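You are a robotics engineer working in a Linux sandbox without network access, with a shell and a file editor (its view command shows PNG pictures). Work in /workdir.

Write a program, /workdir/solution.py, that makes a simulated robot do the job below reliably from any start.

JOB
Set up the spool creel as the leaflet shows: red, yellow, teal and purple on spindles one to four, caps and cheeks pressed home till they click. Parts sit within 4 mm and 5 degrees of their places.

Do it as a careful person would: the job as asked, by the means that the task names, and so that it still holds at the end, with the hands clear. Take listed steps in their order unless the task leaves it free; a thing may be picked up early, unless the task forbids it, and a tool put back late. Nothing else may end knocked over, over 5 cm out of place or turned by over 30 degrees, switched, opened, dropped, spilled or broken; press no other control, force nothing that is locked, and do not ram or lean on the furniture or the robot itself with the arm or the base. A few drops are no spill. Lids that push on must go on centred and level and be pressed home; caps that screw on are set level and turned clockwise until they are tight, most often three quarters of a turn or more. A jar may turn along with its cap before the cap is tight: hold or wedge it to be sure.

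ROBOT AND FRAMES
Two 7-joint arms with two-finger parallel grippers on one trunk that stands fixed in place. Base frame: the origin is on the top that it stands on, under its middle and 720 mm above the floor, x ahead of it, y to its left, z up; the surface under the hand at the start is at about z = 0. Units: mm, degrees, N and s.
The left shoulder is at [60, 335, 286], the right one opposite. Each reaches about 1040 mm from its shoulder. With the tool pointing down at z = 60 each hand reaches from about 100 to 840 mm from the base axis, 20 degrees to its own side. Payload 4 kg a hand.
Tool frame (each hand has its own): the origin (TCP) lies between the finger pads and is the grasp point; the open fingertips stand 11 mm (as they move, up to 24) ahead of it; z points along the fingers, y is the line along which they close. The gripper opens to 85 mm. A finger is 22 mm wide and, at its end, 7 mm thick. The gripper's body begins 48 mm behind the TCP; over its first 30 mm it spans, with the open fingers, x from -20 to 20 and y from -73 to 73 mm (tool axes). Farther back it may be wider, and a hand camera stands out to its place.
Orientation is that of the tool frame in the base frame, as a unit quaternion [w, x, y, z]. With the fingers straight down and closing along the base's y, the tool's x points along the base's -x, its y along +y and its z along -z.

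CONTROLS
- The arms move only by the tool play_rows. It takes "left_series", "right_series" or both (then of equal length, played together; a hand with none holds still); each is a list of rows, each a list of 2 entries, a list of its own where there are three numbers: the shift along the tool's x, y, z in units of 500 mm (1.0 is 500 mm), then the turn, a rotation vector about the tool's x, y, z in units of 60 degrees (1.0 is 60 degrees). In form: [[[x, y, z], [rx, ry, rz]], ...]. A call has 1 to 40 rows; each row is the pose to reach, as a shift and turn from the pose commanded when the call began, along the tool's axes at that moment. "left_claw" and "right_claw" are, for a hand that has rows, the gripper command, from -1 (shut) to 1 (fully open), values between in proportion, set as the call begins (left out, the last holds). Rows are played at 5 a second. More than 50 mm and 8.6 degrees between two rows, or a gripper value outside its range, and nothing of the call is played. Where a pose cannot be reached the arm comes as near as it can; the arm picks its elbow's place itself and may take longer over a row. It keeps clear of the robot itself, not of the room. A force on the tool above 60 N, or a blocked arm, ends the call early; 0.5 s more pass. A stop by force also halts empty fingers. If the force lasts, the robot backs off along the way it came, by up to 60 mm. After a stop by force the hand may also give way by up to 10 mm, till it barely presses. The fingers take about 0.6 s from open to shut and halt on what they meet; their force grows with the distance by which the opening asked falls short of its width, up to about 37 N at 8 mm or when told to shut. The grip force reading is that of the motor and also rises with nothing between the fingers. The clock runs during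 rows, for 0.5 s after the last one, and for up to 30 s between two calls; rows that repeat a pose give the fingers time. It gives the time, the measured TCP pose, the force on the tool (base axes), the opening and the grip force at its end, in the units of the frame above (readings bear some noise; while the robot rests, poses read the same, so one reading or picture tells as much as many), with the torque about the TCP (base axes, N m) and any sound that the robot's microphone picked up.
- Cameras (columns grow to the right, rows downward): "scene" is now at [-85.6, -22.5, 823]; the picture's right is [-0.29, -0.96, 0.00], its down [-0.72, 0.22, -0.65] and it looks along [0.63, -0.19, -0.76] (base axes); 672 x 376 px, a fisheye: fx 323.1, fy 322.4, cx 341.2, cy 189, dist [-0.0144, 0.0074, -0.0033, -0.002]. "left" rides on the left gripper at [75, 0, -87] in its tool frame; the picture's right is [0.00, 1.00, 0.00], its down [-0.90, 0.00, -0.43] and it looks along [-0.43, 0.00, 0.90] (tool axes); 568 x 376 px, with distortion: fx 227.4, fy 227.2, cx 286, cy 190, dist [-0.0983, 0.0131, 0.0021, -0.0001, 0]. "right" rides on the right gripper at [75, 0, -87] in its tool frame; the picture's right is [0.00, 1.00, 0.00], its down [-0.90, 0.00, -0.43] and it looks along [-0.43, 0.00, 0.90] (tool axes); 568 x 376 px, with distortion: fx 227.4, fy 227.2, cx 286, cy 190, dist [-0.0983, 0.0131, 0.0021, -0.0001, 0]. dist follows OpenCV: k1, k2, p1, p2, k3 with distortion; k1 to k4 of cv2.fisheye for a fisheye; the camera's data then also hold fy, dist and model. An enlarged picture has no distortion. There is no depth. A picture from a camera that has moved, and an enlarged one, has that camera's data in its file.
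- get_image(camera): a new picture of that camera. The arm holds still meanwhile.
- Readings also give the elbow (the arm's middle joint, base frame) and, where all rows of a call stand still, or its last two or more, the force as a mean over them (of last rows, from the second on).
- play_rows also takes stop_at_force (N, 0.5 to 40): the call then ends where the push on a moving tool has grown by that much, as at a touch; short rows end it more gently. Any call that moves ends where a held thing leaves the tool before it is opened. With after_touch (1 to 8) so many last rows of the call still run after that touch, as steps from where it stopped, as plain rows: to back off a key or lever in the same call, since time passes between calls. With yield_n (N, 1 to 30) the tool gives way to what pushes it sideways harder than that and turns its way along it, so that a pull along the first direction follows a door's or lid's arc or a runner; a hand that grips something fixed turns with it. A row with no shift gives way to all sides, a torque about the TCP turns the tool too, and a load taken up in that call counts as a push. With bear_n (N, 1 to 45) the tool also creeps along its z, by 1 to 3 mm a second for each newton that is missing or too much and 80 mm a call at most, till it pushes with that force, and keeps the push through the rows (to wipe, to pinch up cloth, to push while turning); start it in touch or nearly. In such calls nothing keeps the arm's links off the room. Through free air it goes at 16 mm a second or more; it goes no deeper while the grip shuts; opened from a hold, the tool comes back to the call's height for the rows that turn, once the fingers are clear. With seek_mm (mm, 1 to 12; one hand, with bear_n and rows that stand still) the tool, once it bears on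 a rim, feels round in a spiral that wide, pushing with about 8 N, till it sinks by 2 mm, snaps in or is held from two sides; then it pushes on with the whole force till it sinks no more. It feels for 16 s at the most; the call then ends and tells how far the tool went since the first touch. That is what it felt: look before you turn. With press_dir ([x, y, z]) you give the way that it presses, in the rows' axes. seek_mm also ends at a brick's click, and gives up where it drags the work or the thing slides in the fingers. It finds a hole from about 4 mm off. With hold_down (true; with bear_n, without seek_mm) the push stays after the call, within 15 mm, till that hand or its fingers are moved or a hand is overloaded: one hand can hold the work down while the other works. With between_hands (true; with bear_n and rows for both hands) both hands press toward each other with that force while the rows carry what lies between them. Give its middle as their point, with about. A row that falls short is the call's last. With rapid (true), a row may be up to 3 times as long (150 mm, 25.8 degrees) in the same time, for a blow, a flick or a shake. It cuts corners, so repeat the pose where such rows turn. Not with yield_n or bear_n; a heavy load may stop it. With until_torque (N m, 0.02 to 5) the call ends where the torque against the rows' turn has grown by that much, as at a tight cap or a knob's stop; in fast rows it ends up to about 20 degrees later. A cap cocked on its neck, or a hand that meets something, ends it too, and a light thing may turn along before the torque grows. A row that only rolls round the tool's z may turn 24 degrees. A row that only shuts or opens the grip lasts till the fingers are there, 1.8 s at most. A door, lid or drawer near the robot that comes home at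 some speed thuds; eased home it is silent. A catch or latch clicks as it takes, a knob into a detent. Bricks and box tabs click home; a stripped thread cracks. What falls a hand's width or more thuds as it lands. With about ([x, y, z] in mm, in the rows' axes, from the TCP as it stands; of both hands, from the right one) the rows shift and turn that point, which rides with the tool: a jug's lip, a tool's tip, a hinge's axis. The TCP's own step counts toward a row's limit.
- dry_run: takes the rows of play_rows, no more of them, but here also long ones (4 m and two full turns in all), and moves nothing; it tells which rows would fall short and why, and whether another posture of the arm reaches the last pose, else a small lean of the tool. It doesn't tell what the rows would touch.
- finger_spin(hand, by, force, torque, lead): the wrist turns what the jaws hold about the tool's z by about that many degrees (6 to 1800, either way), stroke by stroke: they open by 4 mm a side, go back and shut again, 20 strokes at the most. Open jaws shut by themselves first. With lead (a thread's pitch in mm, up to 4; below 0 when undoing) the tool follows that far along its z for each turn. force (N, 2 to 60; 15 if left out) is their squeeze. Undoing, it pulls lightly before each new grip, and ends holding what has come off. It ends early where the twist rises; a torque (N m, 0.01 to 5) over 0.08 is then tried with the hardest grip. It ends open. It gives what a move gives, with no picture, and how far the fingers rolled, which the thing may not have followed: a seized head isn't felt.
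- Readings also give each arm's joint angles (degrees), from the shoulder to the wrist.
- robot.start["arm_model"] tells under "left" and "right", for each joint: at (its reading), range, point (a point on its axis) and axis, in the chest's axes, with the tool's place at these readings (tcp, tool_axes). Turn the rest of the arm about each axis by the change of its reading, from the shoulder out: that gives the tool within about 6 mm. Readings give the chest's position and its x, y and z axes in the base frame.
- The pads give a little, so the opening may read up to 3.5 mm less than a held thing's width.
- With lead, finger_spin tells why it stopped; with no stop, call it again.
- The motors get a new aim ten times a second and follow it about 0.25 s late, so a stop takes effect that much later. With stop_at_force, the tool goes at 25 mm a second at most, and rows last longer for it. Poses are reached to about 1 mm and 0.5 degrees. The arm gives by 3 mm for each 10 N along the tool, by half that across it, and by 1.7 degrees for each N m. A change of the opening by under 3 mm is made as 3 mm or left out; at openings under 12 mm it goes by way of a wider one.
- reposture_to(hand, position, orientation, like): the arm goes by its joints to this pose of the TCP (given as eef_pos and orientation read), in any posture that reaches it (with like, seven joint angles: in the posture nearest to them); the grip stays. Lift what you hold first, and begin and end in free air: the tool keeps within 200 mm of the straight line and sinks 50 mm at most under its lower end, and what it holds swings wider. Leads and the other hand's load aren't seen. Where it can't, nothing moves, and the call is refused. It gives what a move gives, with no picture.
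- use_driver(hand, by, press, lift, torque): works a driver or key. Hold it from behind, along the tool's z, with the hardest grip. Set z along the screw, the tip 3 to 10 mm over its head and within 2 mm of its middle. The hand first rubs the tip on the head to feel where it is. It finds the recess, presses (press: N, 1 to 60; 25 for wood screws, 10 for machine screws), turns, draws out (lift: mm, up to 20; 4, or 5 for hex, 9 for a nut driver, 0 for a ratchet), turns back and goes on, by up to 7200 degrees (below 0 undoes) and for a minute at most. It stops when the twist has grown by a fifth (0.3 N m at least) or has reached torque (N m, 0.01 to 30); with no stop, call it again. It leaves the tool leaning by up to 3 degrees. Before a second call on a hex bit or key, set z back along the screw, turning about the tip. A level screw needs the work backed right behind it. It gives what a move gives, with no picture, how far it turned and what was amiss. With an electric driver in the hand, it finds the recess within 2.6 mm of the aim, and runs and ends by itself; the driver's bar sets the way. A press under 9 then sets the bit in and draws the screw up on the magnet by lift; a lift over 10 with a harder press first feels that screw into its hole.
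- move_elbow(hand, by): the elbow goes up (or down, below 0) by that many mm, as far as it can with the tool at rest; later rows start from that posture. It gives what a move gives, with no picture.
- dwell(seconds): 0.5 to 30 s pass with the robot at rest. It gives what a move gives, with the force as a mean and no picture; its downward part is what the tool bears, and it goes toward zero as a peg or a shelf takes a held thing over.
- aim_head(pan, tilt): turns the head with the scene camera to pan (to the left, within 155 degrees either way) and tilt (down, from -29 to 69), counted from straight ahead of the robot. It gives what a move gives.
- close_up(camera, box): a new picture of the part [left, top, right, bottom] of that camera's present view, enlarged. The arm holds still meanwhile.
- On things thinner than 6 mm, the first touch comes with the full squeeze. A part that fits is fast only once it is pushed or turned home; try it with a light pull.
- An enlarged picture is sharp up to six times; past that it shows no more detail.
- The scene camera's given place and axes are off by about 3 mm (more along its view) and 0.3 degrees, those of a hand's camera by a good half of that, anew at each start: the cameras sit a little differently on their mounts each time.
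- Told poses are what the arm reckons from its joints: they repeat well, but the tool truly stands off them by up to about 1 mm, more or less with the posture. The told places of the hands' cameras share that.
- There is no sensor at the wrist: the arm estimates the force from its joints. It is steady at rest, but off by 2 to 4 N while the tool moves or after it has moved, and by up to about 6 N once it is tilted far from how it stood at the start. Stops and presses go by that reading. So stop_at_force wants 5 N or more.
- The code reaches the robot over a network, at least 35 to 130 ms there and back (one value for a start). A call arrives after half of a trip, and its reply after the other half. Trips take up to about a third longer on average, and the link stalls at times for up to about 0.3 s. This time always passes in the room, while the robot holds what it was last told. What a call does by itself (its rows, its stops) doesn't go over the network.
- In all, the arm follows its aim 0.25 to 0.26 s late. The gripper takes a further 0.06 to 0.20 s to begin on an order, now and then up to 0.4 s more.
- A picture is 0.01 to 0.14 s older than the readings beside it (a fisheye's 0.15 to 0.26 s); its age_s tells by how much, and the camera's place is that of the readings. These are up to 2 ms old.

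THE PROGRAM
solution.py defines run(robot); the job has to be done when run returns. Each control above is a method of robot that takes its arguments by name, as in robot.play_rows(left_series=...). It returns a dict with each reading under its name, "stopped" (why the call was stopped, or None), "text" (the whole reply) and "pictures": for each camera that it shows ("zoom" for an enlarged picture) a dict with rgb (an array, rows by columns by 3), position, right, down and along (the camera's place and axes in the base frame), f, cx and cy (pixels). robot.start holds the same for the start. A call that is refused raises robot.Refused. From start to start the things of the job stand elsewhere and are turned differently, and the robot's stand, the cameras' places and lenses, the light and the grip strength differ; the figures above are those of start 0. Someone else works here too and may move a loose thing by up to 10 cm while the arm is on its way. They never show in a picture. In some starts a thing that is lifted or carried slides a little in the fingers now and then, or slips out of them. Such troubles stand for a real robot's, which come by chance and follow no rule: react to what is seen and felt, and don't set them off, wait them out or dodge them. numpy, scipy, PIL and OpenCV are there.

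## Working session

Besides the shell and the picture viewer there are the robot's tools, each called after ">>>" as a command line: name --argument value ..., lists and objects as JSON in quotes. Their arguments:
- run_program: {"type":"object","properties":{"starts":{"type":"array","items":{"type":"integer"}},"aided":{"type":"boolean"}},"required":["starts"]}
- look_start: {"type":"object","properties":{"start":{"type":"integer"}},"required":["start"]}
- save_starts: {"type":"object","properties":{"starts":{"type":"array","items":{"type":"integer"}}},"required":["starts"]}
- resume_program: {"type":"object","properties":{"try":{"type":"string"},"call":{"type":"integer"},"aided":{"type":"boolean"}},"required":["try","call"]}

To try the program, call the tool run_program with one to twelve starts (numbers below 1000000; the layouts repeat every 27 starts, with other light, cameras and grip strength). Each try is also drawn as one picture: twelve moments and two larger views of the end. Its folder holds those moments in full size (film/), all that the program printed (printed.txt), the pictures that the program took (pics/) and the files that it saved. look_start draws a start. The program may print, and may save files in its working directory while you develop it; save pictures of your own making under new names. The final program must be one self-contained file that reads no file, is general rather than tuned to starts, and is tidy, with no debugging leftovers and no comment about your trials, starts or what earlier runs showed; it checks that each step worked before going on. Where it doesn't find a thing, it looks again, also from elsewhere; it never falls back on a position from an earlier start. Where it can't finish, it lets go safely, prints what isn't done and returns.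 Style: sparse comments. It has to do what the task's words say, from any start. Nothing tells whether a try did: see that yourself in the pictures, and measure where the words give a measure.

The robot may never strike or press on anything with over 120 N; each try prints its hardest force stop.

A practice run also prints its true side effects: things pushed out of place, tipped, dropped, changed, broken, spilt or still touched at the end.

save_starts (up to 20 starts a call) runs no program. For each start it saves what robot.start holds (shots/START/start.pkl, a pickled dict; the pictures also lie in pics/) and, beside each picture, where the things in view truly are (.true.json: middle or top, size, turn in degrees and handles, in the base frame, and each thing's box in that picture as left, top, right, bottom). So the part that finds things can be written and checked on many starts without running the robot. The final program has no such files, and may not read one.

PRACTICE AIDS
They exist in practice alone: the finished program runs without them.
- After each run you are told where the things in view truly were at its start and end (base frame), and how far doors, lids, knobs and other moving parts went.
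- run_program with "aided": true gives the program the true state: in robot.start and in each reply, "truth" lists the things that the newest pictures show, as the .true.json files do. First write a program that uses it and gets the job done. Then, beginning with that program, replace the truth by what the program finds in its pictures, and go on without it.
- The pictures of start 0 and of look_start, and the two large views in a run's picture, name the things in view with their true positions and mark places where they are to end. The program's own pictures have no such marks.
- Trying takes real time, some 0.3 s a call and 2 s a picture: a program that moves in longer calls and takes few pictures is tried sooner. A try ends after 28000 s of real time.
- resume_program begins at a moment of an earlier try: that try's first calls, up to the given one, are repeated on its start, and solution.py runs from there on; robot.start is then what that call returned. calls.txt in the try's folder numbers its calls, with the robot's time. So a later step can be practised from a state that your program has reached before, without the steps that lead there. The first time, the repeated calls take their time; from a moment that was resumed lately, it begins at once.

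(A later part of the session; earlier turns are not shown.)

>>> run_program --starts '[9,10,11,12,13,14,15,16]' --aided false

```text
start 9: the program ran to its end; ended at 466 s after 230 calls; force stops 0; side effects: none; picture: runs/021_start9/film.png
truly, at the start (base frame, mm): creel base middle [342.0, -174.0, 58.0], turned -82.0 degrees; felt brake washer middle [244.0, 212.0, 19.0], turned -90.0 degrees; red yarn spool middle [112.0, 208.0, 35.0], turned 55.0 degrees; felt brake washer middle [298.0, 212.0, 19.0], turned -90.0 degrees; yellow yarn spool middle [314.0, 130.0, 35.0], turned -116.0 degrees; felt brake washer middle [352.0, 212.0, 19.0], turned -90.0 degrees; teal yarn spool middle [454.0, 109.0, 35.0], turned -171.0 degrees; felt brake washer middle [406.0, 212.0, 19.0], turned -90.0 degrees; purple yarn spool middle [240.0, 37.0, 35.0], turned 29.0 degrees; tension bar middle [259.0, -470.0, 21.0], turned -102.0 degrees; tension bar middle [247.0, -523.0, 21.0], turned -102.0 degrees; reed middle [235.0, -578.0, 47.0], turned -12.0 degrees; stop cap middle [200.0, 121.0, 10.0], turned -10.0 degrees; stop cap middle [280.0, 377.0, 10.0], turned 117.0 degrees; stop cap middle [553.0, 259.0, 10.0], turned 126.0 degrees; stop cap middle [387.0, 64.0, 10.0], turned 134.0 degrees
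truly, at the end (base frame, mm): creel base middle [342.0, -174.0, 58.0], turned -82.0 degrees; red yarn spool middle [374.0, -64.0, 65.0], turned 18.0 degrees; yellow yarn spool middle [384.0, -134.0, 65.0], turned -138.0 degrees; felt brake washer middle [393.0, -204.0, 28.0], turned -95.0 degrees; teal yarn spool middle [393.0, -203.0, 65.0], turned -179.0 degrees; felt brake washer middle [384.0, -134.0, 28.0], turned 74.0 degrees; purple yarn spool middle [403.0, -271.0, 65.0], turned -39.0 degrees; tension bar middle [259.0, -470.0, 21.0], turned -102.0 degrees; tension bar middle [247.0, -523.0, 21.0], turned -102.0 degrees; reed middle [235.0, -578.0, 47.0], turned -12.0 degrees; stop cap middle [297.0, 147.0, 10.0], turned -5.0 degrees; stop cap middle [553.0, 259.0, 10.0], turned 126.0 degrees; stop cap middle [387.0, 64.0, 10.0], turned 134.0 degrees; slotted cheek middle [210.0, -388.0, 43.0], turned -102.0 degrees; slotted cheek middle [318.0, -412.0, 43.0], turned -102.0 degrees; parts board middle [324.0, 238.0, 12.0], turned -90.0 degrees
a, **k)
             ~^^^^^^^^^^^^^^^
  File "solution.py", line 1290, in find_fallen
    trials = [(part, leeway(part, *spread), bonus) for part in guesses if view.shows(part, things) > 0.3
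                     ~~~~~~^^^^^^^^^^^^^^^
TypeError: leeway() takes 5 positional arguments but 6 were given

sim 466 s, 230 calls, cpu 20

start 10: the program ran to its end; ended at 254 s after 120 calls; force stops 0; side effects: none; picture: runs/021_start10/film.png
truly, at the start (base frame, mm): creel base middle [332.0, -171.0, 58.0], turned -88.0 degrees; felt brake washer middle [308.0, 192.0, 19.0], turned -82.0 degrees; red yarn spool middle [175.0, -60.0, 35.0], turned -172.0 degrees; felt brake washer middle [362.0, 199.0, 19.0], turned -82.0 degrees; yellow yarn spool middle [136.0, 192.0, 35.0], turned -55.0 degrees; felt brake washer middle [415.0, 207.0, 19.0], turned -82.0 degrees; teal yarn spool middle [262.0, 368.0, 35.0], turned -140.0 degrees; felt brake washer middle [469.0, 214.0, 19.0], turned -82.0 degrees; purple yarn spool middle [173.0, 42.0, 35.0], turned 171.0 degrees; tension bar middle [304.0, -487.0, 21.0], turned -89.0 degrees; tension bar middle [305.0, -542.0, 21.0], turned -89.0 degrees; reed middle [306.0, -598.0, 47.0], turned 1.0 degrees; stop cap middle [209.0, 105.0, 10.0], turned 88.0 degrees; stop cap middle [310.0, 88.0, 10.0], turned 116.0 degrees; stop cap middle [356.0, 61.0, 10.0], turned 15.0 degrees; stop cap middle [313.0, 39.0, 10.0], turned 51.0 degrees
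truly, at the end (base frame, mm): creel base middle [332.0, -171.0, 58.0], turned -88.0 degrees; felt brake washer middle [371.0, 124.0, 3.0], turned -10.0 degrees; red yarn spool middle [175.0, -60.0, 35.0], turned -172.0 degrees; felt brake washer middle [380.0, -204.0, 28.0], turned -157.0 degrees; yellow yarn spool middle [136.0, 192.0, 35.0], turned -55.0 degrees; felt brake washer middle [375.0, -65.0, 28.0], turned -139.0 degrees; teal yarn spool middle [262.0, 368.0, 35.0], turned -140.0 degrees; felt brake washer middle [377.0, -135.0, 28.0], turned -156.0 degrees; purple yarn spool middle [173.0, 42.0, 35.0], turned 171.0 degrees; tension bar middle [304.0, -487.0, 21.0], turned -89.0 degrees; tension bar middle [305.0, -542.0, 21.0], turned -89.0 degrees; reed middle [306.0, -598.0, 47.0], turned 1.0 degrees; stop cap middle [209.0, 105.0, 10.0], turned 88.0 degrees; stop cap middle [310.0, 88.0, 10.0], turned 116.0 degrees; stop cap middle [356.0, 61.0, 10.0], turned 15.0 degrees; stop cap middle [313.0, 39.0, 10.0], turned 51.0 degrees
a, **k)
             ~^^^^^^^^^^^^^^^
  File "solution.py", line 1290, in find_fallen
    trials = [(part, leeway(part, *spread), bonus) for part in guesses if view.shows(part, things) > 0.3
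                     ~~~~~~^^^^^^^^^^^^^^^
TypeError: leeway() takes 5 positional arguments but 6 were given

sim 254 s, 120 calls, cpu 15

start 11: the program ran to its end; ended at 935 s after 510 calls; force stops 0; side effects: none; picture: runs/021_start11/film.png
truly, at the start (base frame, mm): creel base middle [233.0, 11.0, 58.0], turned -5.0 degrees; felt brake washer middle [162.0, 326.0, 19.0], turned -90.0 degrees; red yarn spool middle [571.0, 144.0, 35.0], turned 104.0 degrees; felt brake washer middle [216.0, 326.0, 19.0], turned -90.0 degrees; yellow yarn spool middle [243.0, -177.0, 35.0], turned -78.0 degrees; felt brake washer middle [270.0, 326.0, 19.0], turned -90.0 degrees; teal yarn spool middle [443.0, 459.0, 35.0], turned 18.0 degrees; felt brake washer middle [324.0, 327.0, 19.0], turned -90.0 degrees; purple yarn spool middle [427.0, 257.0, 35.0], turned 26.0 degrees; tension bar middle [325.0, -325.0, 21.0], turned -94.0 degrees; tension bar middle [322.0, -380.0, 21.0], turned -94.0 degrees; reed middle [318.0, -435.0, 47.0], turned -4.0 degrees; stop cap middle [588.0, 271.0, 10.0], turned -127.0 degrees; stop cap middle [86.0, 149.0, 10.0], turned 81.0 degrees; stop cap middle [290.0, 195.0, 10.0], turned 47.0 degrees; stop cap middle [185.0, 202.0, 10.0], turned 124.0 degrees
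truly, at the end (base frame, mm): creel base middle [233.0, 11.0, 58.0], turned -5.0 degrees; red yarn spool middle [131.0, 67.0, 65.0], turned 26.0 degrees; yellow yarn spool middle [201.0, 60.0, 65.0], turned -113.0 degrees; teal yarn spool middle [272.0, 55.0, 65.0], turned -47.0 degrees; felt brake washer middle [133.0, 65.0, 28.0], turned -120.0 degrees; purple yarn spool middle [342.0, 49.0, 65.0], turned 6.0 degrees; tension bar middle [231.0, -9.0, 66.0], turned -95.0 degrees; tension bar middle [228.0, -50.0, 66.0], turned 85.0 degrees; reed middle [229.0, -30.0, 68.0], turned 175.0 degrees; stop cap middle [272.0, 55.0, 113.0], turned 168.0 degrees; stop cap middle [342.0, 49.0, 113.0], turned 1.0 degrees; stop cap middle [132.0, 66.0, 113.0], turned 73.0 degrees; stop cap middle [202.0, 60.0, 113.0], turned 105.0 degrees; slotted cheek middle [130.0, -21.0, 47.0], turned -4.0 degrees; slotted cheek middle [330.0, -37.0, 47.0], turned -5.0 degrees
The creel is set up.
sim 935 s, 510 calls, cpu 34

start 12: the program ran to its end; ended at 901 s after 483 calls; force stops 0; side effects: none; picture: runs/021_start12/film.png
truly, at the start (base frame, mm): creel base middle [331.0, 142.0, 58.0], turned -87.0 degrees; felt brake washer middle [236.0, 513.0, 19.0], turned -84.0 degrees; red yarn spool middle [86.0, 201.0, 35.0], turned -102.0 degrees; felt brake washer middle [290.0, 518.0, 19.0], turned -84.0 degrees; yellow yarn spool middle [179.0, 187.0, 35.0], turned 179.0 degrees; felt brake washer middle [343.0, 523.0, 19.0], turned -84.0 degrees; teal yarn spool middle [279.0, 391.0, 35.0], turned -63.0 degrees; felt brake washer middle [397.0, 529.0, 19.0], turned -84.0 degrees; purple yarn spool middle [380.0, 405.0, 35.0], turned 50.0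 degrees; tension bar middle [322.0, -148.0, 21.0], turned -97.0 degrees; tension bar middle [315.0, -203.0, 21.0], turned -97.0 degrees; reed middle [309.0, -258.0, 47.0], turned -7.0 degrees; stop cap middle [154.0, 300.0, 10.0], turned 159.0 degrees; stop cap middle [477.0, 547.0, 10.0], turned 19.0 degrees; stop cap middle [369.0, 335.0, 10.0], turned -175.0 degrees; stop cap middle [514.0, 351.0, 10.0], turned 162.0 degrees
truly, at the end (base frame, mm): creel base middle [331.0, 142.0, 58.0], turned -87.0 degrees; red yarn spool middle [374.0, 249.0, 65.0], turned -159.0 degrees; felt brake washer middle [380.0, 108.0, 28.0], turned -155.0 degrees; yellow yarn spool middle [376.0, 178.0, 65.0], turned 129.0 degrees; felt brake washer middle [376.0, 178.0, 28.0], turned -106.0 degrees; teal yarn spool middle [380.0, 109.0, 65.0], turned -45.0 degrees; felt brake washer middle [372.0, 249.0, 28.0], turned -81.0 degrees; purple yarn spool middle [384.0, 38.0, 65.0], turned -7.0 degrees; tension bar middle [312.0, 141.0, 66.0], turned 3.0 degrees; tension bar middle [270.0, 139.0, 66.0], turned 3.0 degrees; reed middle [291.0, 141.0, 68.0], turned 93.0 degrees; stop cap middle [383.0, 39.0, 113.0], turned 131.0 degrees; stop cap middle [373.0, 249.0, 113.0], turned -39.0 degrees; stop cap middle [380.0, 109.0, 113.0], turned 157.0 degrees; stop cap middle [376.0, 179.0, 113.0], turned 90.0 degrees; slotted cheek middle [286.0, 240.0, 47.0], turned -87.0 degrees
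The creel is set up.
sim 901 s, 483 calls, cpu 33

start 13: the program ran to its end; ended at 504 s after 260 calls; force stops 0; side effects: none; picture: runs/021_start13/film.png
truly, at the start (base frame, mm): creel base middle [272.0, -117.0, 58.0], turned 9.0 degrees; felt brake washer middle [235.0, 303.0, 19.0], turned -94.0 degrees; red yarn spool middle [335.0, 202.0, 35.0], turned -121.0 degrees; felt brake washer middle [288.0, 300.0, 19.0], turned -94.0 degrees; yellow yarn spool middle [45.0, 87.0, 35.0], turned 99.0 degrees; felt brake washer middle [342.0, 296.0, 19.0], turned -94.0 degrees; teal yarn spool middle [103.0, 219.0, 35.0], turned 106.0 degrees; felt brake washer middle [396.0, 292.0, 19.0], turned -94.0 degrees; purple yarn spool middle [387.0, 93.0, 35.0], turned -83.0 degrees; tension bar middle [285.0, -384.0, 21.0], turned -66.0 degrees; tension bar middle [308.0, -434.0, 21.0], turned -66.0 degrees; reed middle [331.0, -485.0, 47.0], turned 24.0 degrees; stop cap middle [403.0, 427.0, 10.0], turned 4.0 degrees; stop cap middle [618.0, 169.0, 10.0], turned -180.0 degrees; stop cap middle [301.0, 117.0, 10.0], turned -20.0 degrees; stop cap middle [493.0, 327.0, 10.0], turned 17.0 degrees
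truly, at the end (base frame, mm): creel base middle [272.0, -117.0, 58.0], turned 9.0 degrees; felt brake washer middle [369.0, -53.0, 28.0], turned -133.0 degrees; red yarn spool middle [160.0, -86.0, 65.0], turned -143.0 degrees; felt brake washer middle [161.0, -87.0, 28.0], turned 138.0 degrees; yellow yarn spool middle [230.0, -76.0, 65.0], turned 76.0 degrees; felt brake washer middle [300.0, -64.0, 28.0], turned -131.0 degrees; teal yarn spool middle [299.0, -65.0, 65.0], turned 115.0 degrees; felt brake washer middle [230.0, -75.0, 28.0], turned 132.0 degrees; purple yarn spool middle [370.0, -54.0, 65.0], turned -89.0 degrees; tension bar middle [285.0, -384.0, 21.0], turned -66.0 degrees; tension bar middle [308.0, -434.0, 21.0], turned -66.0 degrees; reed middle [331.0, -485.0, 47.0], turned 24.0 degrees; stop cap middle [352.0, 38.0, 10.0], turned 101.0 degrees; stop cap middle [618.0, 169.0, 10.0], turned -180.0 degrees; stop cap middle [161.0, -87.0, 113.0], turned -41.0 degrees; stop cap middle [493.0, 327.0, 10.0], turned 17.0 degrees
a, **k)
             ~^^^^^^^^^^^^^^^
  File "solution.py", line 1290, in find_fallen
    trials = [(part, leeway(part, *spread), bonus) for part in guesses if view.shows(part, things) > 0.3
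                     ~~~~~~^^^^^^^^^^^^^^^
TypeError: leeway() takes 5 positional arguments but 6 were given

sim 504 s, 260 calls, cpu 22

start 14: the program ran to its end; ended at 954 s after 500 calls; force stops 0; side effects: none; picture: runs/021_start14/film.png
truly, at the start (base frame, mm): creel base middle [353.0, 132.0, 58.0], turned -86.0 degrees; felt brake washer middle [291.0, 523.0, 19.0], turned -91.0 degrees; red yarn spool middle [321.0, 340.0, 35.0], turned -25.0 degrees; felt brake washer middle [345.0, 522.0, 19.0], turned -91.0 degrees; yellow yarn spool middle [162.0, 42.0, 35.0], turned 66.0 degrees; felt brake washer middle [399.0, 522.0, 19.0], turned -91.0 degrees; teal yarn spool middle [394.0, 663.0, 35.0], turned -19.0 degrees; felt brake washer middle [453.0, 521.0, 19.0], turned -91.0 degrees; purple yarn spool middle [597.0, 388.0, 35.0], turned 159.0 degrees; tension bar middle [285.0, -190.0, 21.0], turned -68.0 degrees; tension bar middle [306.0, -241.0, 21.0], turned -68.0 degrees; reed middle [327.0, -293.0, 47.0], turned 22.0 degrees; stop cap middle [123.0, 659.0, 10.0], turned 19.0 degrees; slotted cheek middle [199.0, -150.0, 43.0], turned -68.0 degrees; slotted cheek middle [301.0, -109.0, 43.0], turned -68.0 degrees; leaflet middle [592.0, 84.0, 133.0], turned -95.0 degrees
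truly, at the end (base frame, mm): creel base middle [356.0, 133.0, 58.0], turned -86.0 degrees; felt brake washer middle [409.0, 31.0, 28.0], turned 140.0 degrees; red yarn spool middle [397.0, 240.0, 65.0], turned -19.0 degrees; felt brake washer middle [396.0, 240.0, 28.0], turned -23.0 degrees; yellow yarn spool middle [400.0, 170.0, 65.0], turned -8.0 degrees; felt brake washer middle [401.0, 170.0, 28.0], turned -168.0 degrees; teal yarn spool middle [405.0, 102.0, 65.0], turned 8.0 degrees; felt brake washer middle [405.0, 100.0, 28.0], turned -135.0 degrees; purple yarn spool middle [409.0, 31.0, 65.0], turned 72.0 degrees; tension bar middle [337.0, 132.0, 66.0], turned 4.0 degrees; tension bar middle [295.0, 130.0, 66.0], turned -176.0 degrees; reed middle [317.0, 129.0, 68.0], turned 94.0 degrees; stop cap middle [410.0, 31.0, 113.0], turned -127.0 degrees; stop cap middle [396.0, 240.0, 113.0], turned -106.0 degrees; stop cap middle [401.0, 170.0, 113.0], turned 104.0 degrees; stop cap middle [405.0, 101.0, 113.0], turned 84.0 degrees
The creel is set up.
sim 954 s, 500 calls, cpu 31

start 15: the program ran to its end; ended at 538 s after 280 calls; force stops 0; side effects: none; picture: runs/021_start15/film.png
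truly, at the start (base frame, mm): creel base middle [290.0, -54.0, 58.0], turned -90.0 degrees; felt brake washer middle [241.0, 313.0, 19.0], turned -93.0 degrees; red yarn spool middle [550.0, 160.0, 35.0], turned 115.0 degrees; felt brake washer middle [295.0, 310.0, 19.0], turned -93.0 degrees; yellow yarn spool middle [470.0, 124.0, 35.0], turned 89.0 degrees; felt brake washer middle [349.0, 307.0, 19.0], turned -93.0 degrees; teal yarn spool middle [318.0, 197.0, 35.0], turned 176.0 degrees; felt brake washer middle [403.0, 303.0, 19.0], turned -93.0 degrees; purple yarn spool middle [239.0, 149.0, 35.0], turned 123.0 degrees; tension bar middle [306.0, -351.0, 21.0], turned -93.0 degrees; tension bar middle [303.0, -406.0, 21.0], turned -93.0 degrees; reed middle [300.0, -461.0, 47.0], turned -3.0 degrees; stop cap middle [401.0, 437.0, 10.0], turned 173.0 degrees; stop cap middle [131.0, 189.0, 10.0], turned 70.0 degrees; stop cap middle [173.0, 166.0, 10.0], turned 74.0 degrees; slotted cheek middle [245.0, -278.0, 43.0], turned -93.0 degrees
truly, at the end (base frame, mm): creel base middle [290.0, -54.0, 58.0], turned -90.0 degrees; red yarn spool middle [338.0, 50.0, 65.0], turned 131.0 degrees; felt brake washer middle [337.0, 51.0, 28.0], turned -66.0 degrees; yellow yarn spool middle [337.0, -19.0, 65.0], turned 74.0 degrees; felt brake washer middle [337.0, -20.0, 28.0], turned 104.0 degrees; teal yarn spool middle [337.0, -88.0, 65.0], turned 101.0 degrees; felt brake washer middle [337.0, -89.0, 28.0], turned 176.0 degrees; purple yarn spool middle [337.0, -159.0, 65.0], turned 61.0 degrees; tension bar middle [306.0, -351.0, 21.0], turned -93.0 degrees; tension bar middle [303.0, -406.0, 21.0], turned -93.0 degrees; reed middle [300.0, -461.0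, 47.0], turned -3.0 degrees; stop cap middle [401.0, 437.0, 10.0], turned 173.0 degrees; stop cap middle [337.0, -19.0, 113.0], turned 40.0 degrees; stop cap middle [337.0, 51.0, 113.0], turned 29.0 degrees; stop cap middle [106.0, 399.0, 10.0], turned 144.0 degrees; slotted cheek middle [245.0, -278.0, 43.0], turned -93.0 degrees
a, **k)
             ~^^^^^^^^^^^^^^^
  File "solution.py", line 1290, in find_fallen
    trials = [(part, leeway(part, *spread), bonus) for part in guesses if view.shows(part, things) > 0.3
                     ~~~~~~^^^^^^^^^^^^^^^
TypeError: leeway() takes 5 positional arguments but 6 were given

sim 538 s, 280 calls, cpu 28

start 16: the program ran to its end; ended at 415 s after 198 calls; force stops 0; side effects: none; picture: runs/021_start16/film.png
truly, at the start (base frame, mm): creel base middle [260.0, -102.0, 58.0], turned -169.0 degrees; felt brake washer middle [307.0, 316.0, 19.0], turned -92.0 degrees; red yarn spool middle [297.0, 153.0, 35.0], turned 7.0 degrees; felt brake washer middle [361.0, 315.0, 19.0], turned -92.0 degrees; yellow yarn spool middle [444.0, 223.0, 35.0], turned -95.0 degrees; felt brake washer middle [415.0, 313.0, 19.0], turned -92.0 degrees; teal yarn spool middle [97.0, 137.0, 35.0], turned -86.0 degrees; felt brake washer middle [469.0, 311.0, 19.0], turned -92.0 degrees; purple yarn spool middle [360.0, 491.0, 35.0], turned 64.0 degrees; tension bar middle [270.0, -373.0, 21.0], turned -71.0 degrees; tension bar middle [288.0, -425.0, 21.0], turned -71.0 degrees; reed middle [306.0, -478.0, 47.0], turned 19.0 degrees; stop cap middle [261.0, 70.0, 10.0], turned 175.0 degrees; stop cap middle [364.0, 92.0, 10.0], turned -109.0 degrees; stop cap middle [408.0, 78.0, 10.0], turned -140.0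 degrees; slotted cheek middle [186.0, -329.0, 43.0], turned -71.0 degrees
truly, at the end (base frame, mm): creel base middle [260.0, -102.0, 58.0], turned -169.0 degrees; felt brake washer middle [165.0, -168.0, 28.0], turned 146.0 degrees; red yarn spool middle [371.0, -128.0, 65.0], turned -128.0 degrees; felt brake washer middle [303.0, -142.0, 28.0], turned -9.0 degrees; yellow yarn spool middle [302.0, -142.0, 65.0], turned -115.0 degrees; felt brake washer middle [234.0, -155.0, 28.0], turned -64.0 degrees; teal yarn spool middle [234.0, -154.0, 65.0], turned -90.0 degrees; felt brake washer middle [371.0, -129.0, 28.0], turned -116.0 degrees; purple yarn spool middle [360.0, 491.0, 35.0], turned 64.0 degrees; tension bar middle [270.0, -373.0, 21.0], turned -71.0 degrees; tension bar middle [288.0, -425.0, 21.0], turned -71.0 degrees; reed middle [306.0, -478.0, 47.0], turned 19.0 degrees; stop cap middle [261.0, 70.0, 10.0], turned 175.0 degrees; stop cap middle [137.0, 406.0, 10.0], turned -41.0 degrees; stop cap middle [364.0, 92.0, 10.0], turned -109.0 degrees; stop cap middle [408.0, 78.0, 10.0], turned -140.0 degrees
a, **k)
             ~^^^^^^^^^^^^^^^
  File "solution.py", line 1290, in find_fallen
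    trials = [(part, leeway(part, *spread), bonus) for part in guesses if view.shows(part, things) > 0.3
                     ~~~~~~^^^^^^^^^^^^^^^
TypeError: leeway() takes 5 positional arguments but 6 were given

sim 415 s, 198 calls, cpu 19
```

```bash
cd /workdir; ls; ls src dev; wc -l src/*; cat dev/build.sh; cat src/h_job.py
```

```text
dev
fits
pics
runs
shots
solution.py
src
start0
dev:
b1.py
base.py
build.sh
c1.py
c2.py
e1.py
e2.py
e3.py
f1.py
f2.py
f3.py
f4.py
f5.py
k1.py
kin0.py
lg.sh
lib.py
log.py
meas.py
mg.py
mont.py
p1.py
p2.py
p3.py
py
resume.sh
s1.py
s2.py
s3.py
s4.py
s5.py
sub.py
x1.py
x2.py

src:
a_geom.py
b_parts.py
c_view.py
c_xfind.py
d_arm.py
e_hand.py
f_bench.py
g_plan.py
h_job.py
  198 src/a_geom.py
   37 src/b_parts.py
  173 src/c_view.py
   81 src/c_xfind.py
  119 src/d_arm.py
  144 src/e_hand.py
  241 src/f_bench.py
  201 src/g_plan.py
  433 src/h_job.py
 1627 total
#!/bin/bash
# build.sh [extra files]: library plus a development script
cd /workdir; cat src/?_*.py "$@" > solution.py


# ---------------------------------------------------------------- looking for things

class Lookout:
    def __init__(self, robot, bench, planner):
        self.robot, self.bench, self.planner, self.hands = robot, bench, planner, bench.hands
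        self.vantages = []

    def overview(self):
        """Three enlarged pictures of the head's camera that cover the table."""
        eye = self.robot.get_image(camera="scene")["pictures"]["scene"]
        K = np.array([[eye["f"], 0, eye["cx"]], [0, eye["fy"], eye["cy"]], [0, 0, 1]])
        axes, views = np.array([eye[k] for k in ("right", "down", "along")]), []
        for y in (-480, 0, 480):
            points = (grid((-40, 720), (y - 380, y + 380), 380.0).reshape(1, -1, 3) - eye["position"]) @ axes.T
            pixels = cv2.fisheye.projectPoints(points, np.zeros(3), np.zeros(3), K, np.array(eye["dist"], float))[0][0]
            box = np.clip([pixels.min(0), pixels.max(0)], 0, eye["rgb"].shape[1::-1]).astype(int).ravel().tolist()
            views.append(View(self.robot.close_up(camera="scene", box=box)["pictures"]["zoom"]))
        return views

    def survey(self):
        for hand in self.hands:
            hand.swing(hand.joints, PARKED)
        self.hands[0].call("aim_head", pan=0, tilt=69)
        views = self.overview()
        self.bench.find_fixtures(views)
        self.bench.find_walls(views)
        self.bench.take_stock(views)

    def prepare(self):
        """Whatever is still missing of the first survey and the cameras' calibration."""
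        bench = self.bench
        if not bench.fixtures:
            self.survey()
        self.search(lambda: len(bench.fixtures) == len(FIXTURES), bench.spots.mean(0))
        if len(bench.fixtures) < len(FIXTURES):
            raise Hopeless("a part of the kit is not to be seen")
        for hand in self.hands:
            if not hand.calibrated:
                self.calibrate(hand)

    def look_at(self, point, distance, hands=None, seen_from=(), line=None):
        """Brings the camera of the better placed hand over the point."""
        options = [(*self.planner.vantage(hand, point, distance, seen_from, line), hand) for hand in hands or self.hands]
        cost, posture, hand = min(options, key=lambda option: option[0])
        if not np.isfinite(cost):
            raise Hiccup("no camera gets a view of that place")
        self.planner.go(hand, posture)
        return hand

    def search(self, found, near, name=None, fallen=False):
        """Looks over what hasn't been seen of the table until found() holds, also for a fallen part of that name."""
        bench = self.bench
        while not found() and bench.unseen.any():
            spots = bench.spots[bench.unseen]
            crowd = np.linalg.norm(spots[:, None] - spots, axis=2) < 150
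            chosen = crowd[(np.minimum(crowd.sum(1), 20) / (200 + np.linalg.norm(spots - near, axis=1))).argmax()]
            bench.unseen[np.flatnonzero(bench.unseen)[chosen]] = False
            point = spots[chosen].mean(0)
            try:
                hand = self.look_at(point, 400, None, [T for p, T in self.vantages if np.linalg.norm(p - point) < 120])
            except Hiccup:
                continue
            self.vantages.append((point, hand.pose))
            if len(bench.fixtures) < len(FIXTURES):
                bench.find_fixtures([hand.look()])
            view, area = self.scan(hand, point, 200)
            if not fallen:
                bench.take_stock([view], *area)
            if name and not found():
                self.find_fallen(hand, view, name, area)

    def scan(self, hand, point, reach):
        area = about(point[0], reach), about(point[1], reach)
        return hand.look(grid(*area, reach).reshape(-1, 3)), area

    def second_view(self, hand, part):
        line = hand.pose[:3, 1] if kind_of(part.name).free is ROUND else part.pose[:3, 0]
        self.look_at(part.middle, 200 + part.solid.radius / 2, [hand], [hand.pose], line)
        return hand.look(part.corners(), 30)

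    def find_fallen(self, hand, view, name, area):
        """Tries each way that the part might lie, level or propped up, and confirms the best from another side."""
        bench, things = self.bench, self.bench.things()

        def ranked(views, trials, least, overlap):
            results = []
            for part, spread, bonus in trials:
                pose, share = fit(views, part, spread, things)
                if share > least and bench.has_room_for(part.at(pose), overlap):
                    results.append((share + bonus, (part.at(pose), spread, bonus)))
            return [trial for _, trial in sorted(results, key=lambda result: -result[0])]

        guesses = [new_part(name, guess) for guess in bench.guesses(view, name, *area)]
        trials = [(part, leeway(part, *spread), bonus) for part in guesses if view.shows(part, things) > 0.3
                  for spread, bonus in (((4, 4, 0.7, 0, 6), 0.08), ((5, 5, 4, 6, 6), 0))]
        likely = ranked([view], trials, 0.6, 8)
        for _ in range(2):
            if likely:
                second = self.second_view(hand, likely[0][0])
                shown = [second.shows(trial[0], things) > 0.3 for trial in likely]
                for part, spread, _ in ranked([view, second], list(itertools.compress(likely, shown))[:8], 0.7, 3):
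                    if fit([second], part, spread / 10, things)[1] > 0.65:
                        return bench.fallen.append(part)
                likely = [trial for trial, done in zip(likely[1:], shown[1:]) if not done]

    def hunt(self, lost):
        """Looks for a part around the place where it was last known."""
        bench = self.bench
        bench.forget(lost)
        known = len(bench.named(lost.name))
        for reach in (110, 260):
            hidden, bench.unseen = bench.unseen, np.linalg.norm(bench.spots - lost.middle * [1, 1, 0], axis=1) < reach
            self.search(lambda: len(bench.named(lost.name)) > known, lost.middle, lost.name, fallen=True)
            bench.unseen = hidden

    def find_again(self, hand, name, spread, company=()):
        """Fits a fixture, with the parts in its company, to a picture: where it was, or else where its colours are."""
        thing = self.bench.fixtures[name]
        view = hand.look(thing.corners(), 40)

        def fitted(pose, spread):
            thing.pose = pose
            mounted = [part for part in self.bench.assembled() if part.name in company]
            others = [t for t in self.bench.things(thing) if t.name not in company]
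            return fit([view], [thing, *mounted], spread, [*others, hand.load] if hand.held else others)

        before = on_table(thing.pose)
        pose, share = fitted(before, spread)
        if share < 0.8:
            view = hand.look()
            for _, guess in PATTERNS[name].search([view], about(before[0, 3], 130), about(before[1, 3], 130)):
                other = fitted(guess, (8, 8, 1, 0.1, 0.1, 3))
                if other[1] > share + 0.1:
                    pose, share = other
        thing.pose = on_table(pose) if share > 0.45 else before
        if share <= 0.45:
            raise Hiccup(f"the {name} doesn't show clearly")
        return pose, view

    def calibrate(self, hand):
        """Finds how the camera sits on its mount, from views of the base from four sides."""
        base, tools, seen = self.bench.base, [], []
        for _ in range(4):
            self.look_at(base.middle, 290, [hand], tools)
            tools.append(hand.pose)
            pose, view = self.find_again(hand, "base", (6, 6, 2, 0.3, 0.3, 2))
            seen.append(fit([view], base.at(pose), (1, 1, 2, 0.4, 0.4, 0.4), self.bench.things(base))[0])

        def misfit(x):
            X, B = pose_of(x[:6]), shift(*x[6:9]) @ turn(z=x[9]) @ shift(z=50)
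            errors = [numbers(inv(B) @ W @ X @ inv(W) @ S @ shift(z=50)) / np.repeat([0.5, 0.1], 3)
                      for W, S in zip(tools, seen)]
            return np.r_[np.ravel(errors), x[:6] / np.repeat([2, 0.25], 3), x[8] / 0.7]

        best = least_squares(misfit, np.r_[np.zeros(6), base.pose[:3, 3], yaw_of(base.pose)])
        if np.abs(best.fun).max() > 4:
            raise Hiccup("the views of the base disagree")
        hand.correction, hand.calibrated = pose_of(best.x[:6]), True
        base.pose = shift(*best.x[6:8]) @ turn(z=best.x[9])

    def study_rack(self):
        rack = self.bench.fixtures["rack"]
        hand = self.look_at(rack.middle, 330)
        places = [inv(rack.pose) @ part.pose for part in self.bench.racked]
        self.find_again(hand, "rack", (7, 7, 0.5, 0.1, 0.1, 3))
        for part, place in zip(self.bench.racked, places):
            part.pose = rack.pose @ place
        self.bench.rack_studied = True

    def next_part(self, name):
        """The part of that name to take next: one that has fallen, or else the one seen best."""
        bench = self.bench
        if not bench.rack_studied and any(part.name == name for part in bench.racked):
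            self.study_rack()
        for _ in range(3):
            self.search(lambda: bench.named(name), bench.base.middle, name)
            if bench.named(name):
                return max(bench.named(name), key=lambda part: round(bench.scores.get(part, 1), 1))
            bench.unseen[:] = True
        raise Hopeless(f"no {name} is to be seen")

    def sight(self, hand, part):
        """Looks over the place of a loose part, and returns the part as it now stands."""
        if part not in self.bench.loose:
            return part
        known = len(self.bench.named(part.name))
        view, area = self.scan(hand, part.middle, 130)
        self.bench.take_stock([view], *area)
        for there in self.bench.named(part.name):
            if apart(there.pose, part.pose) < 22:
                return there
        if len(self.bench.named(part.name)) < known:
            raise Lost(part, "is gone")
        raise Hiccup(f"the {part.name} has been moved")

    def check_load(self, hand):
        """Measures how the part sits in the fingers."""
        load, kind = hand.load, kind_of(hand.held.name)
        slide, swivel = (2.5, 0.4, 1 if kind.long else 2), (0.4, 1.2 if kind.free is ROUND else 0.5, 0.4)
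        axes = np.abs(hand.held.pose[:3, :3].T)
        pose, share = best_fit([hand.look(load.corners(), 12)], load, np.r_[axes @ slide, axes @ swivel] * kind.free)
        if share < 0.5:
            raise Awkward(f"the {load.name} doesn't show in the fingers")
        hand.held = load.at(inv(hand.pose) @ pose)

    def examine(self, hand, part, others=()):
        """Measures a part that has been let go; a long or half hidden one from two sides."""
        kind, things = kind_of(part.name), [*self.bench.things(part), *others]
        views = [hand.look(part.corners(), 15)]
        spread = np.multiply((1.5, 1.5, 3, 2, 2, 1), kind.free)
        pose, share = best_fit(views, part, spread, things)
        if kind.long or share < 0.8 or misplacement(part, pose) > SEATED or views[0].shows(part, things) < 0.3:
            pose, share = best_fit([*views, self.second_view(hand, part)], part, spread, things)
        if share < 0.6:
            raise Lost(part, "is not where it was let go")
        part.pose = pose


# ---------------------------------------------------------------- the job

SEATED = 3.0
TRIES = 12


class Job:
    def __init__(self, robot):
        reading, self.sounds = dict(robot.start), []
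        self.hands = [Hand(robot, side, reading, self.sounds) for side in ("left", "right")]
        self.bench = Bench(self.hands)
        self.planner = Planner(self.bench)
        self.lookout = Lookout(robot, self.bench, self.planner)

    @property
    def holder(self):
        return next((hand for hand in self.hands if hand.held), None)

    @property
    def clicked(self):
        return self.sounds[-1:] == ["snap"]

    def fetch(self, part, hand, posture, spin, grasp):
        """Takes up a part, as planned."""
        bench, kind = self.bench, kind_of(part.name)
        self.planner.go(hand, posture)
        hand.open(grasp.opening, rest=1)
        part, views = self.lookout.sight(hand, part), []
        level = np.abs(part.pose[2, :3]).max() > 0.9999
        spread = leeway(part, *((3, 0.8, 0, 2) if level else (2, 2, 2, 2)))
        if part in bench.racked:
            spread = np.multiply((3, 1.5, 0.7, 1.5, 0.2, 1), kind.free)
        for near in (False, True):
            views.append(hand.look(part.corners(), 15))
            pose, share = best_fit(views, part, spread, bench.things(part))
            if share < 0.65 and (near or views[0].shows(part, bench.things(part)) > 0.3):
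                raise Lost(part, "doesn't show clearly")
            part.pose = pose
            tool = part.pose @ spin @ grasp.pose
            if not np.isfinite(self.planner.room_for(upward(tool[None], lift_of(part)), grasp.opening, part)[0]):
                raise Hiccup(f"there is no room for the fingers at the {part.name}")
            height = 0 if near else part.corners()[:, 2].max() + 12 - hand.lowest(tool)
            hand.approach(shift(z=hand.pose[2, 3] - tool[2, 3]) @ tool, shift(z=height) @ tool, rest=2)
        hand.open(0, rest=2)
        held = inv(hand.pose) @ part.pose @ spin
        held[1, 3] = 0
        if abs(hand.gap - grasp.width + 1) > 4 or hand.move(shift(z=15) @ tool, stop_at_force=20)["stopped"]:
            hand.open(grasp.opening)
            raise Lost(part, "doesn't come with the fingers")
        bench.forget(part)
        hand.held, hand.grasp = part.at(held), grasp
        hand.move(shift(z=max(lift_of(part), 15)) @ tool)

    def aim(self, hand, seat):
        """Brings the load beside its seat and measures both. Returns the pose that the load has to reach."""
        base, kind = self.bench.base, kind_of(hand.held.name)
        for _ in range(4):
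            posture, goal = self.planner.place(hand, base.pose @ seat)
            planned, goal = goal @ inv(hand.held.pose), inv(base.pose) @ goal
            self.planner.go(hand, posture)
            self.lookout.check_load(hand)
            pose, _ = self.lookout.find_again(hand, "base", (4, 4, 0.7, 0.1, 0.1, 1), ["cheek"] * kind.long)
            if np.all(np.abs(numbers(inv(planned) @ pose @ goal @ inv(hand.held.pose))) < 8):
                break
        pose = shift(z=pose[2, 3]) @ on_table(pose)
        if not kind.long:
            mouth = apply(pose @ seat, [(x, y, kind.entry - d) for x in (-22, 22) for y in (-22, 22) for d in (0, 20)])
            pose = fit([hand.look(mouth)], base.at(pose), (0.5, 0.5, 0.2, 0, 0, 0), [*self.bench.things(base), hand.load])[0]
        return pose @ goal

    def insert(self, hand, goal):
        kind, let_go = kind_of(hand.held.name), hand.grasp.let_go

        def tool(height):
            return shift(z=height) @ goal @ inv(hand.held.pose)

        def height():
            return hand.load.pose[2, 3] - goal[2, 3]

        hand.approach(tool(height()), tool(kind.entry + 6))
        hand.settle(tool(kind.entry + 4))
        hand.move(tool(let_go or -3), step=3.0, stop_at_force=8)
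        for _ in range(2 * kind.seeks):
            if height() > let_go + 4:
                hand.move(hand.pose, rest=3, bear_n=8, seek_mm=4, press_dir=(-UP @ hand.pose[:3, :3]).tolist())
                hand.move(shift(z=min(0, (let_go or -3) - height())) @ hand.pose, step=3.0, stop_at_force=8)
        if height() > let_go + 4:
            raise Awkward(f"the {hand.held.name} doesn't find its way in")

    def let_go(self, hand, pose):
        """Leaves the load at that pose, and returns it."""
        part, hand.held = hand.held.at(pose), None
        self.bench.fallen.append(part)
        hand.open(hand.grasp.width + kind_of(part.name).slack, rest=3)
        self.rise(hand)
        return part

    def rise(self, hand):
        by = CARRY - hand.lowest(hand.pose)
        if by > 2:
            hand.move(shift(z=by) @ hand.pose)

    def press(self, part):
        """Presses a part from above with shut fingertips until it clicks. Returns the hand."""
        hand, posture, tool = self.planner.pressing(part)
        hand.open(0, rest=1)
        self.planner.go(hand, posture)
        hand.approach(shift(z=10) @ tool)
        hand.move(shift(z=-8) @ tool, step=4.0, stop_at_force=8)
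        for force in (30, 45):
            if not self.clicked:
                hand.move(hand.pose, rest=7, bear_n=force, press_dir=(-UP @ tool[:3, :3]).tolist())
        hand.move(shift(z=15) @ hand.pose)
        hand.open(50, rest=1)
        self.rise(hand)
        return hand

    def set_aside(self, hand, rests):
        """Sets the load down on the first of these resting places that the arm can reach, or else right below."""
        goal = None
        for rest in rests:
            with contextlib.suppress(Awkward):
                posture, goal = self.planner.place(hand, rest)
                self.planner.go(hand, posture)
                tool = goal @ inv(hand.held.pose)
                hand.approach(shift(z=hand.pose[2, 3] - tool[2, 3]) @ tool, shift(z=30) @ tool)
                break
        hand.move(shift(z=-5 - hand.lowest(hand.pose)) @ hand.pose, step=4.0, stop_at_force=7)
        self.let_go(hand, hand.load.pose if goal is None else goal)

    def take(self, part, seat):
        """Fetches a part in a grasp that suits its seat. If there is none, it lays the part where there is one."""
        cost, *plan = self.planner.pick(part, seat)
        if np.isfinite(cost):
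            return self.fetch(part, *plan)
        for rest in self.planner.resting_places(part):
            cost, *plan = self.planner.pick(part, rest)
            if np.isfinite(cost) and np.isfinite(self.planner.pick(part.at(rest), seat, part)[0]):
                self.fetch(part, *plan)
                self.lookout.check_load(self.holder)
                self.set_aside(self.holder, [rest])
                raise Hiccup(f"the {part.name} had to be laid another way")
        raise Lost(part, "lies where the fingers can't take it")

    def attempt(self, name, seat):
        bench, kind = self.bench, kind_of(name)

        def sits(part, pressed):
            return misplacement(part, bench.base.pose @ seat) < SEATED + 2 * (kind.clicks and not pressed)

        self.lookout.prepare()
        if not self.holder:
            part = self.lookout.next_part(name)
            if not sits(part, pressed=False):
                self.take(part, bench.base.pose @ seat)
        hand = self.holder
        if hand:
            self.insert(hand, self.aim(hand, seat))
            part = self.let_go(hand, bench.base.pose @ seat)
        self.lookout.examine(hand or self.lookout.look_at(part.middle, 250), part)
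        if kind.clicks and not self.clicked and sits(part, pressed=False):
            self.lookout.examine(self.press(part.at(bench.base.pose @ seat)), part)
        if not sits(part, pressed=True):
            raise Hiccup(f"the {name} doesn't sit in its place")
        if kind.clicks and not self.clicked:
            raise Hiccup(f"the {name} doesn't click")
        bench.forget(part)
        bench.placed.append(part.at(seat))

    def recover(self, trouble):
        self.planner.shunned += self.planner.tried
        for hand in self.hands:
            self.rise(hand)
        if isinstance(trouble, Awkward) and self.holder:
            self.set_aside(self.holder, self.planner.resting_places(self.holder.load))
        if isinstance(trouble, Lost):
            self.lookout.hunt(trouble.part)

    def step(self, name, seat):
        self.sounds.clear()
        self.planner.shunned.clear()
        trouble = None
        for _ in range(TRIES):
            try:
                if trouble:
                    self.recover(trouble)
                return self.attempt(name, seat)
            except Hiccup as hiccup:
                trouble = hiccup
        raise Hopeless(str(trouble))

    def withdraw(self):
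        """Sets down whatever is still held, and takes both hands clear."""
        for hand in self.hands:
            try:
                self.rise(hand)
                if hand.held:
                    self.set_aside(hand, self.planner.resting_places(hand.load))
                self.planner.travel(hand, PARKED)
            except Hiccup as hiccup:
                print(f"The {hand.side} hand stays where it is: {hiccup}.")


def run(robot):
    job = Job(robot)
    try:
        while job.bench.remaining():
            job.step(*job.bench.remaining()[0])
    except Hopeless as reason:
        print(f"Stopped: {reason}.")
    job.withdraw()
    missing = [name for name, _ in job.bench.remaining()]
    print("Not done: " + ", ".join(missing) + "." if missing else "The creel is set up.")
```

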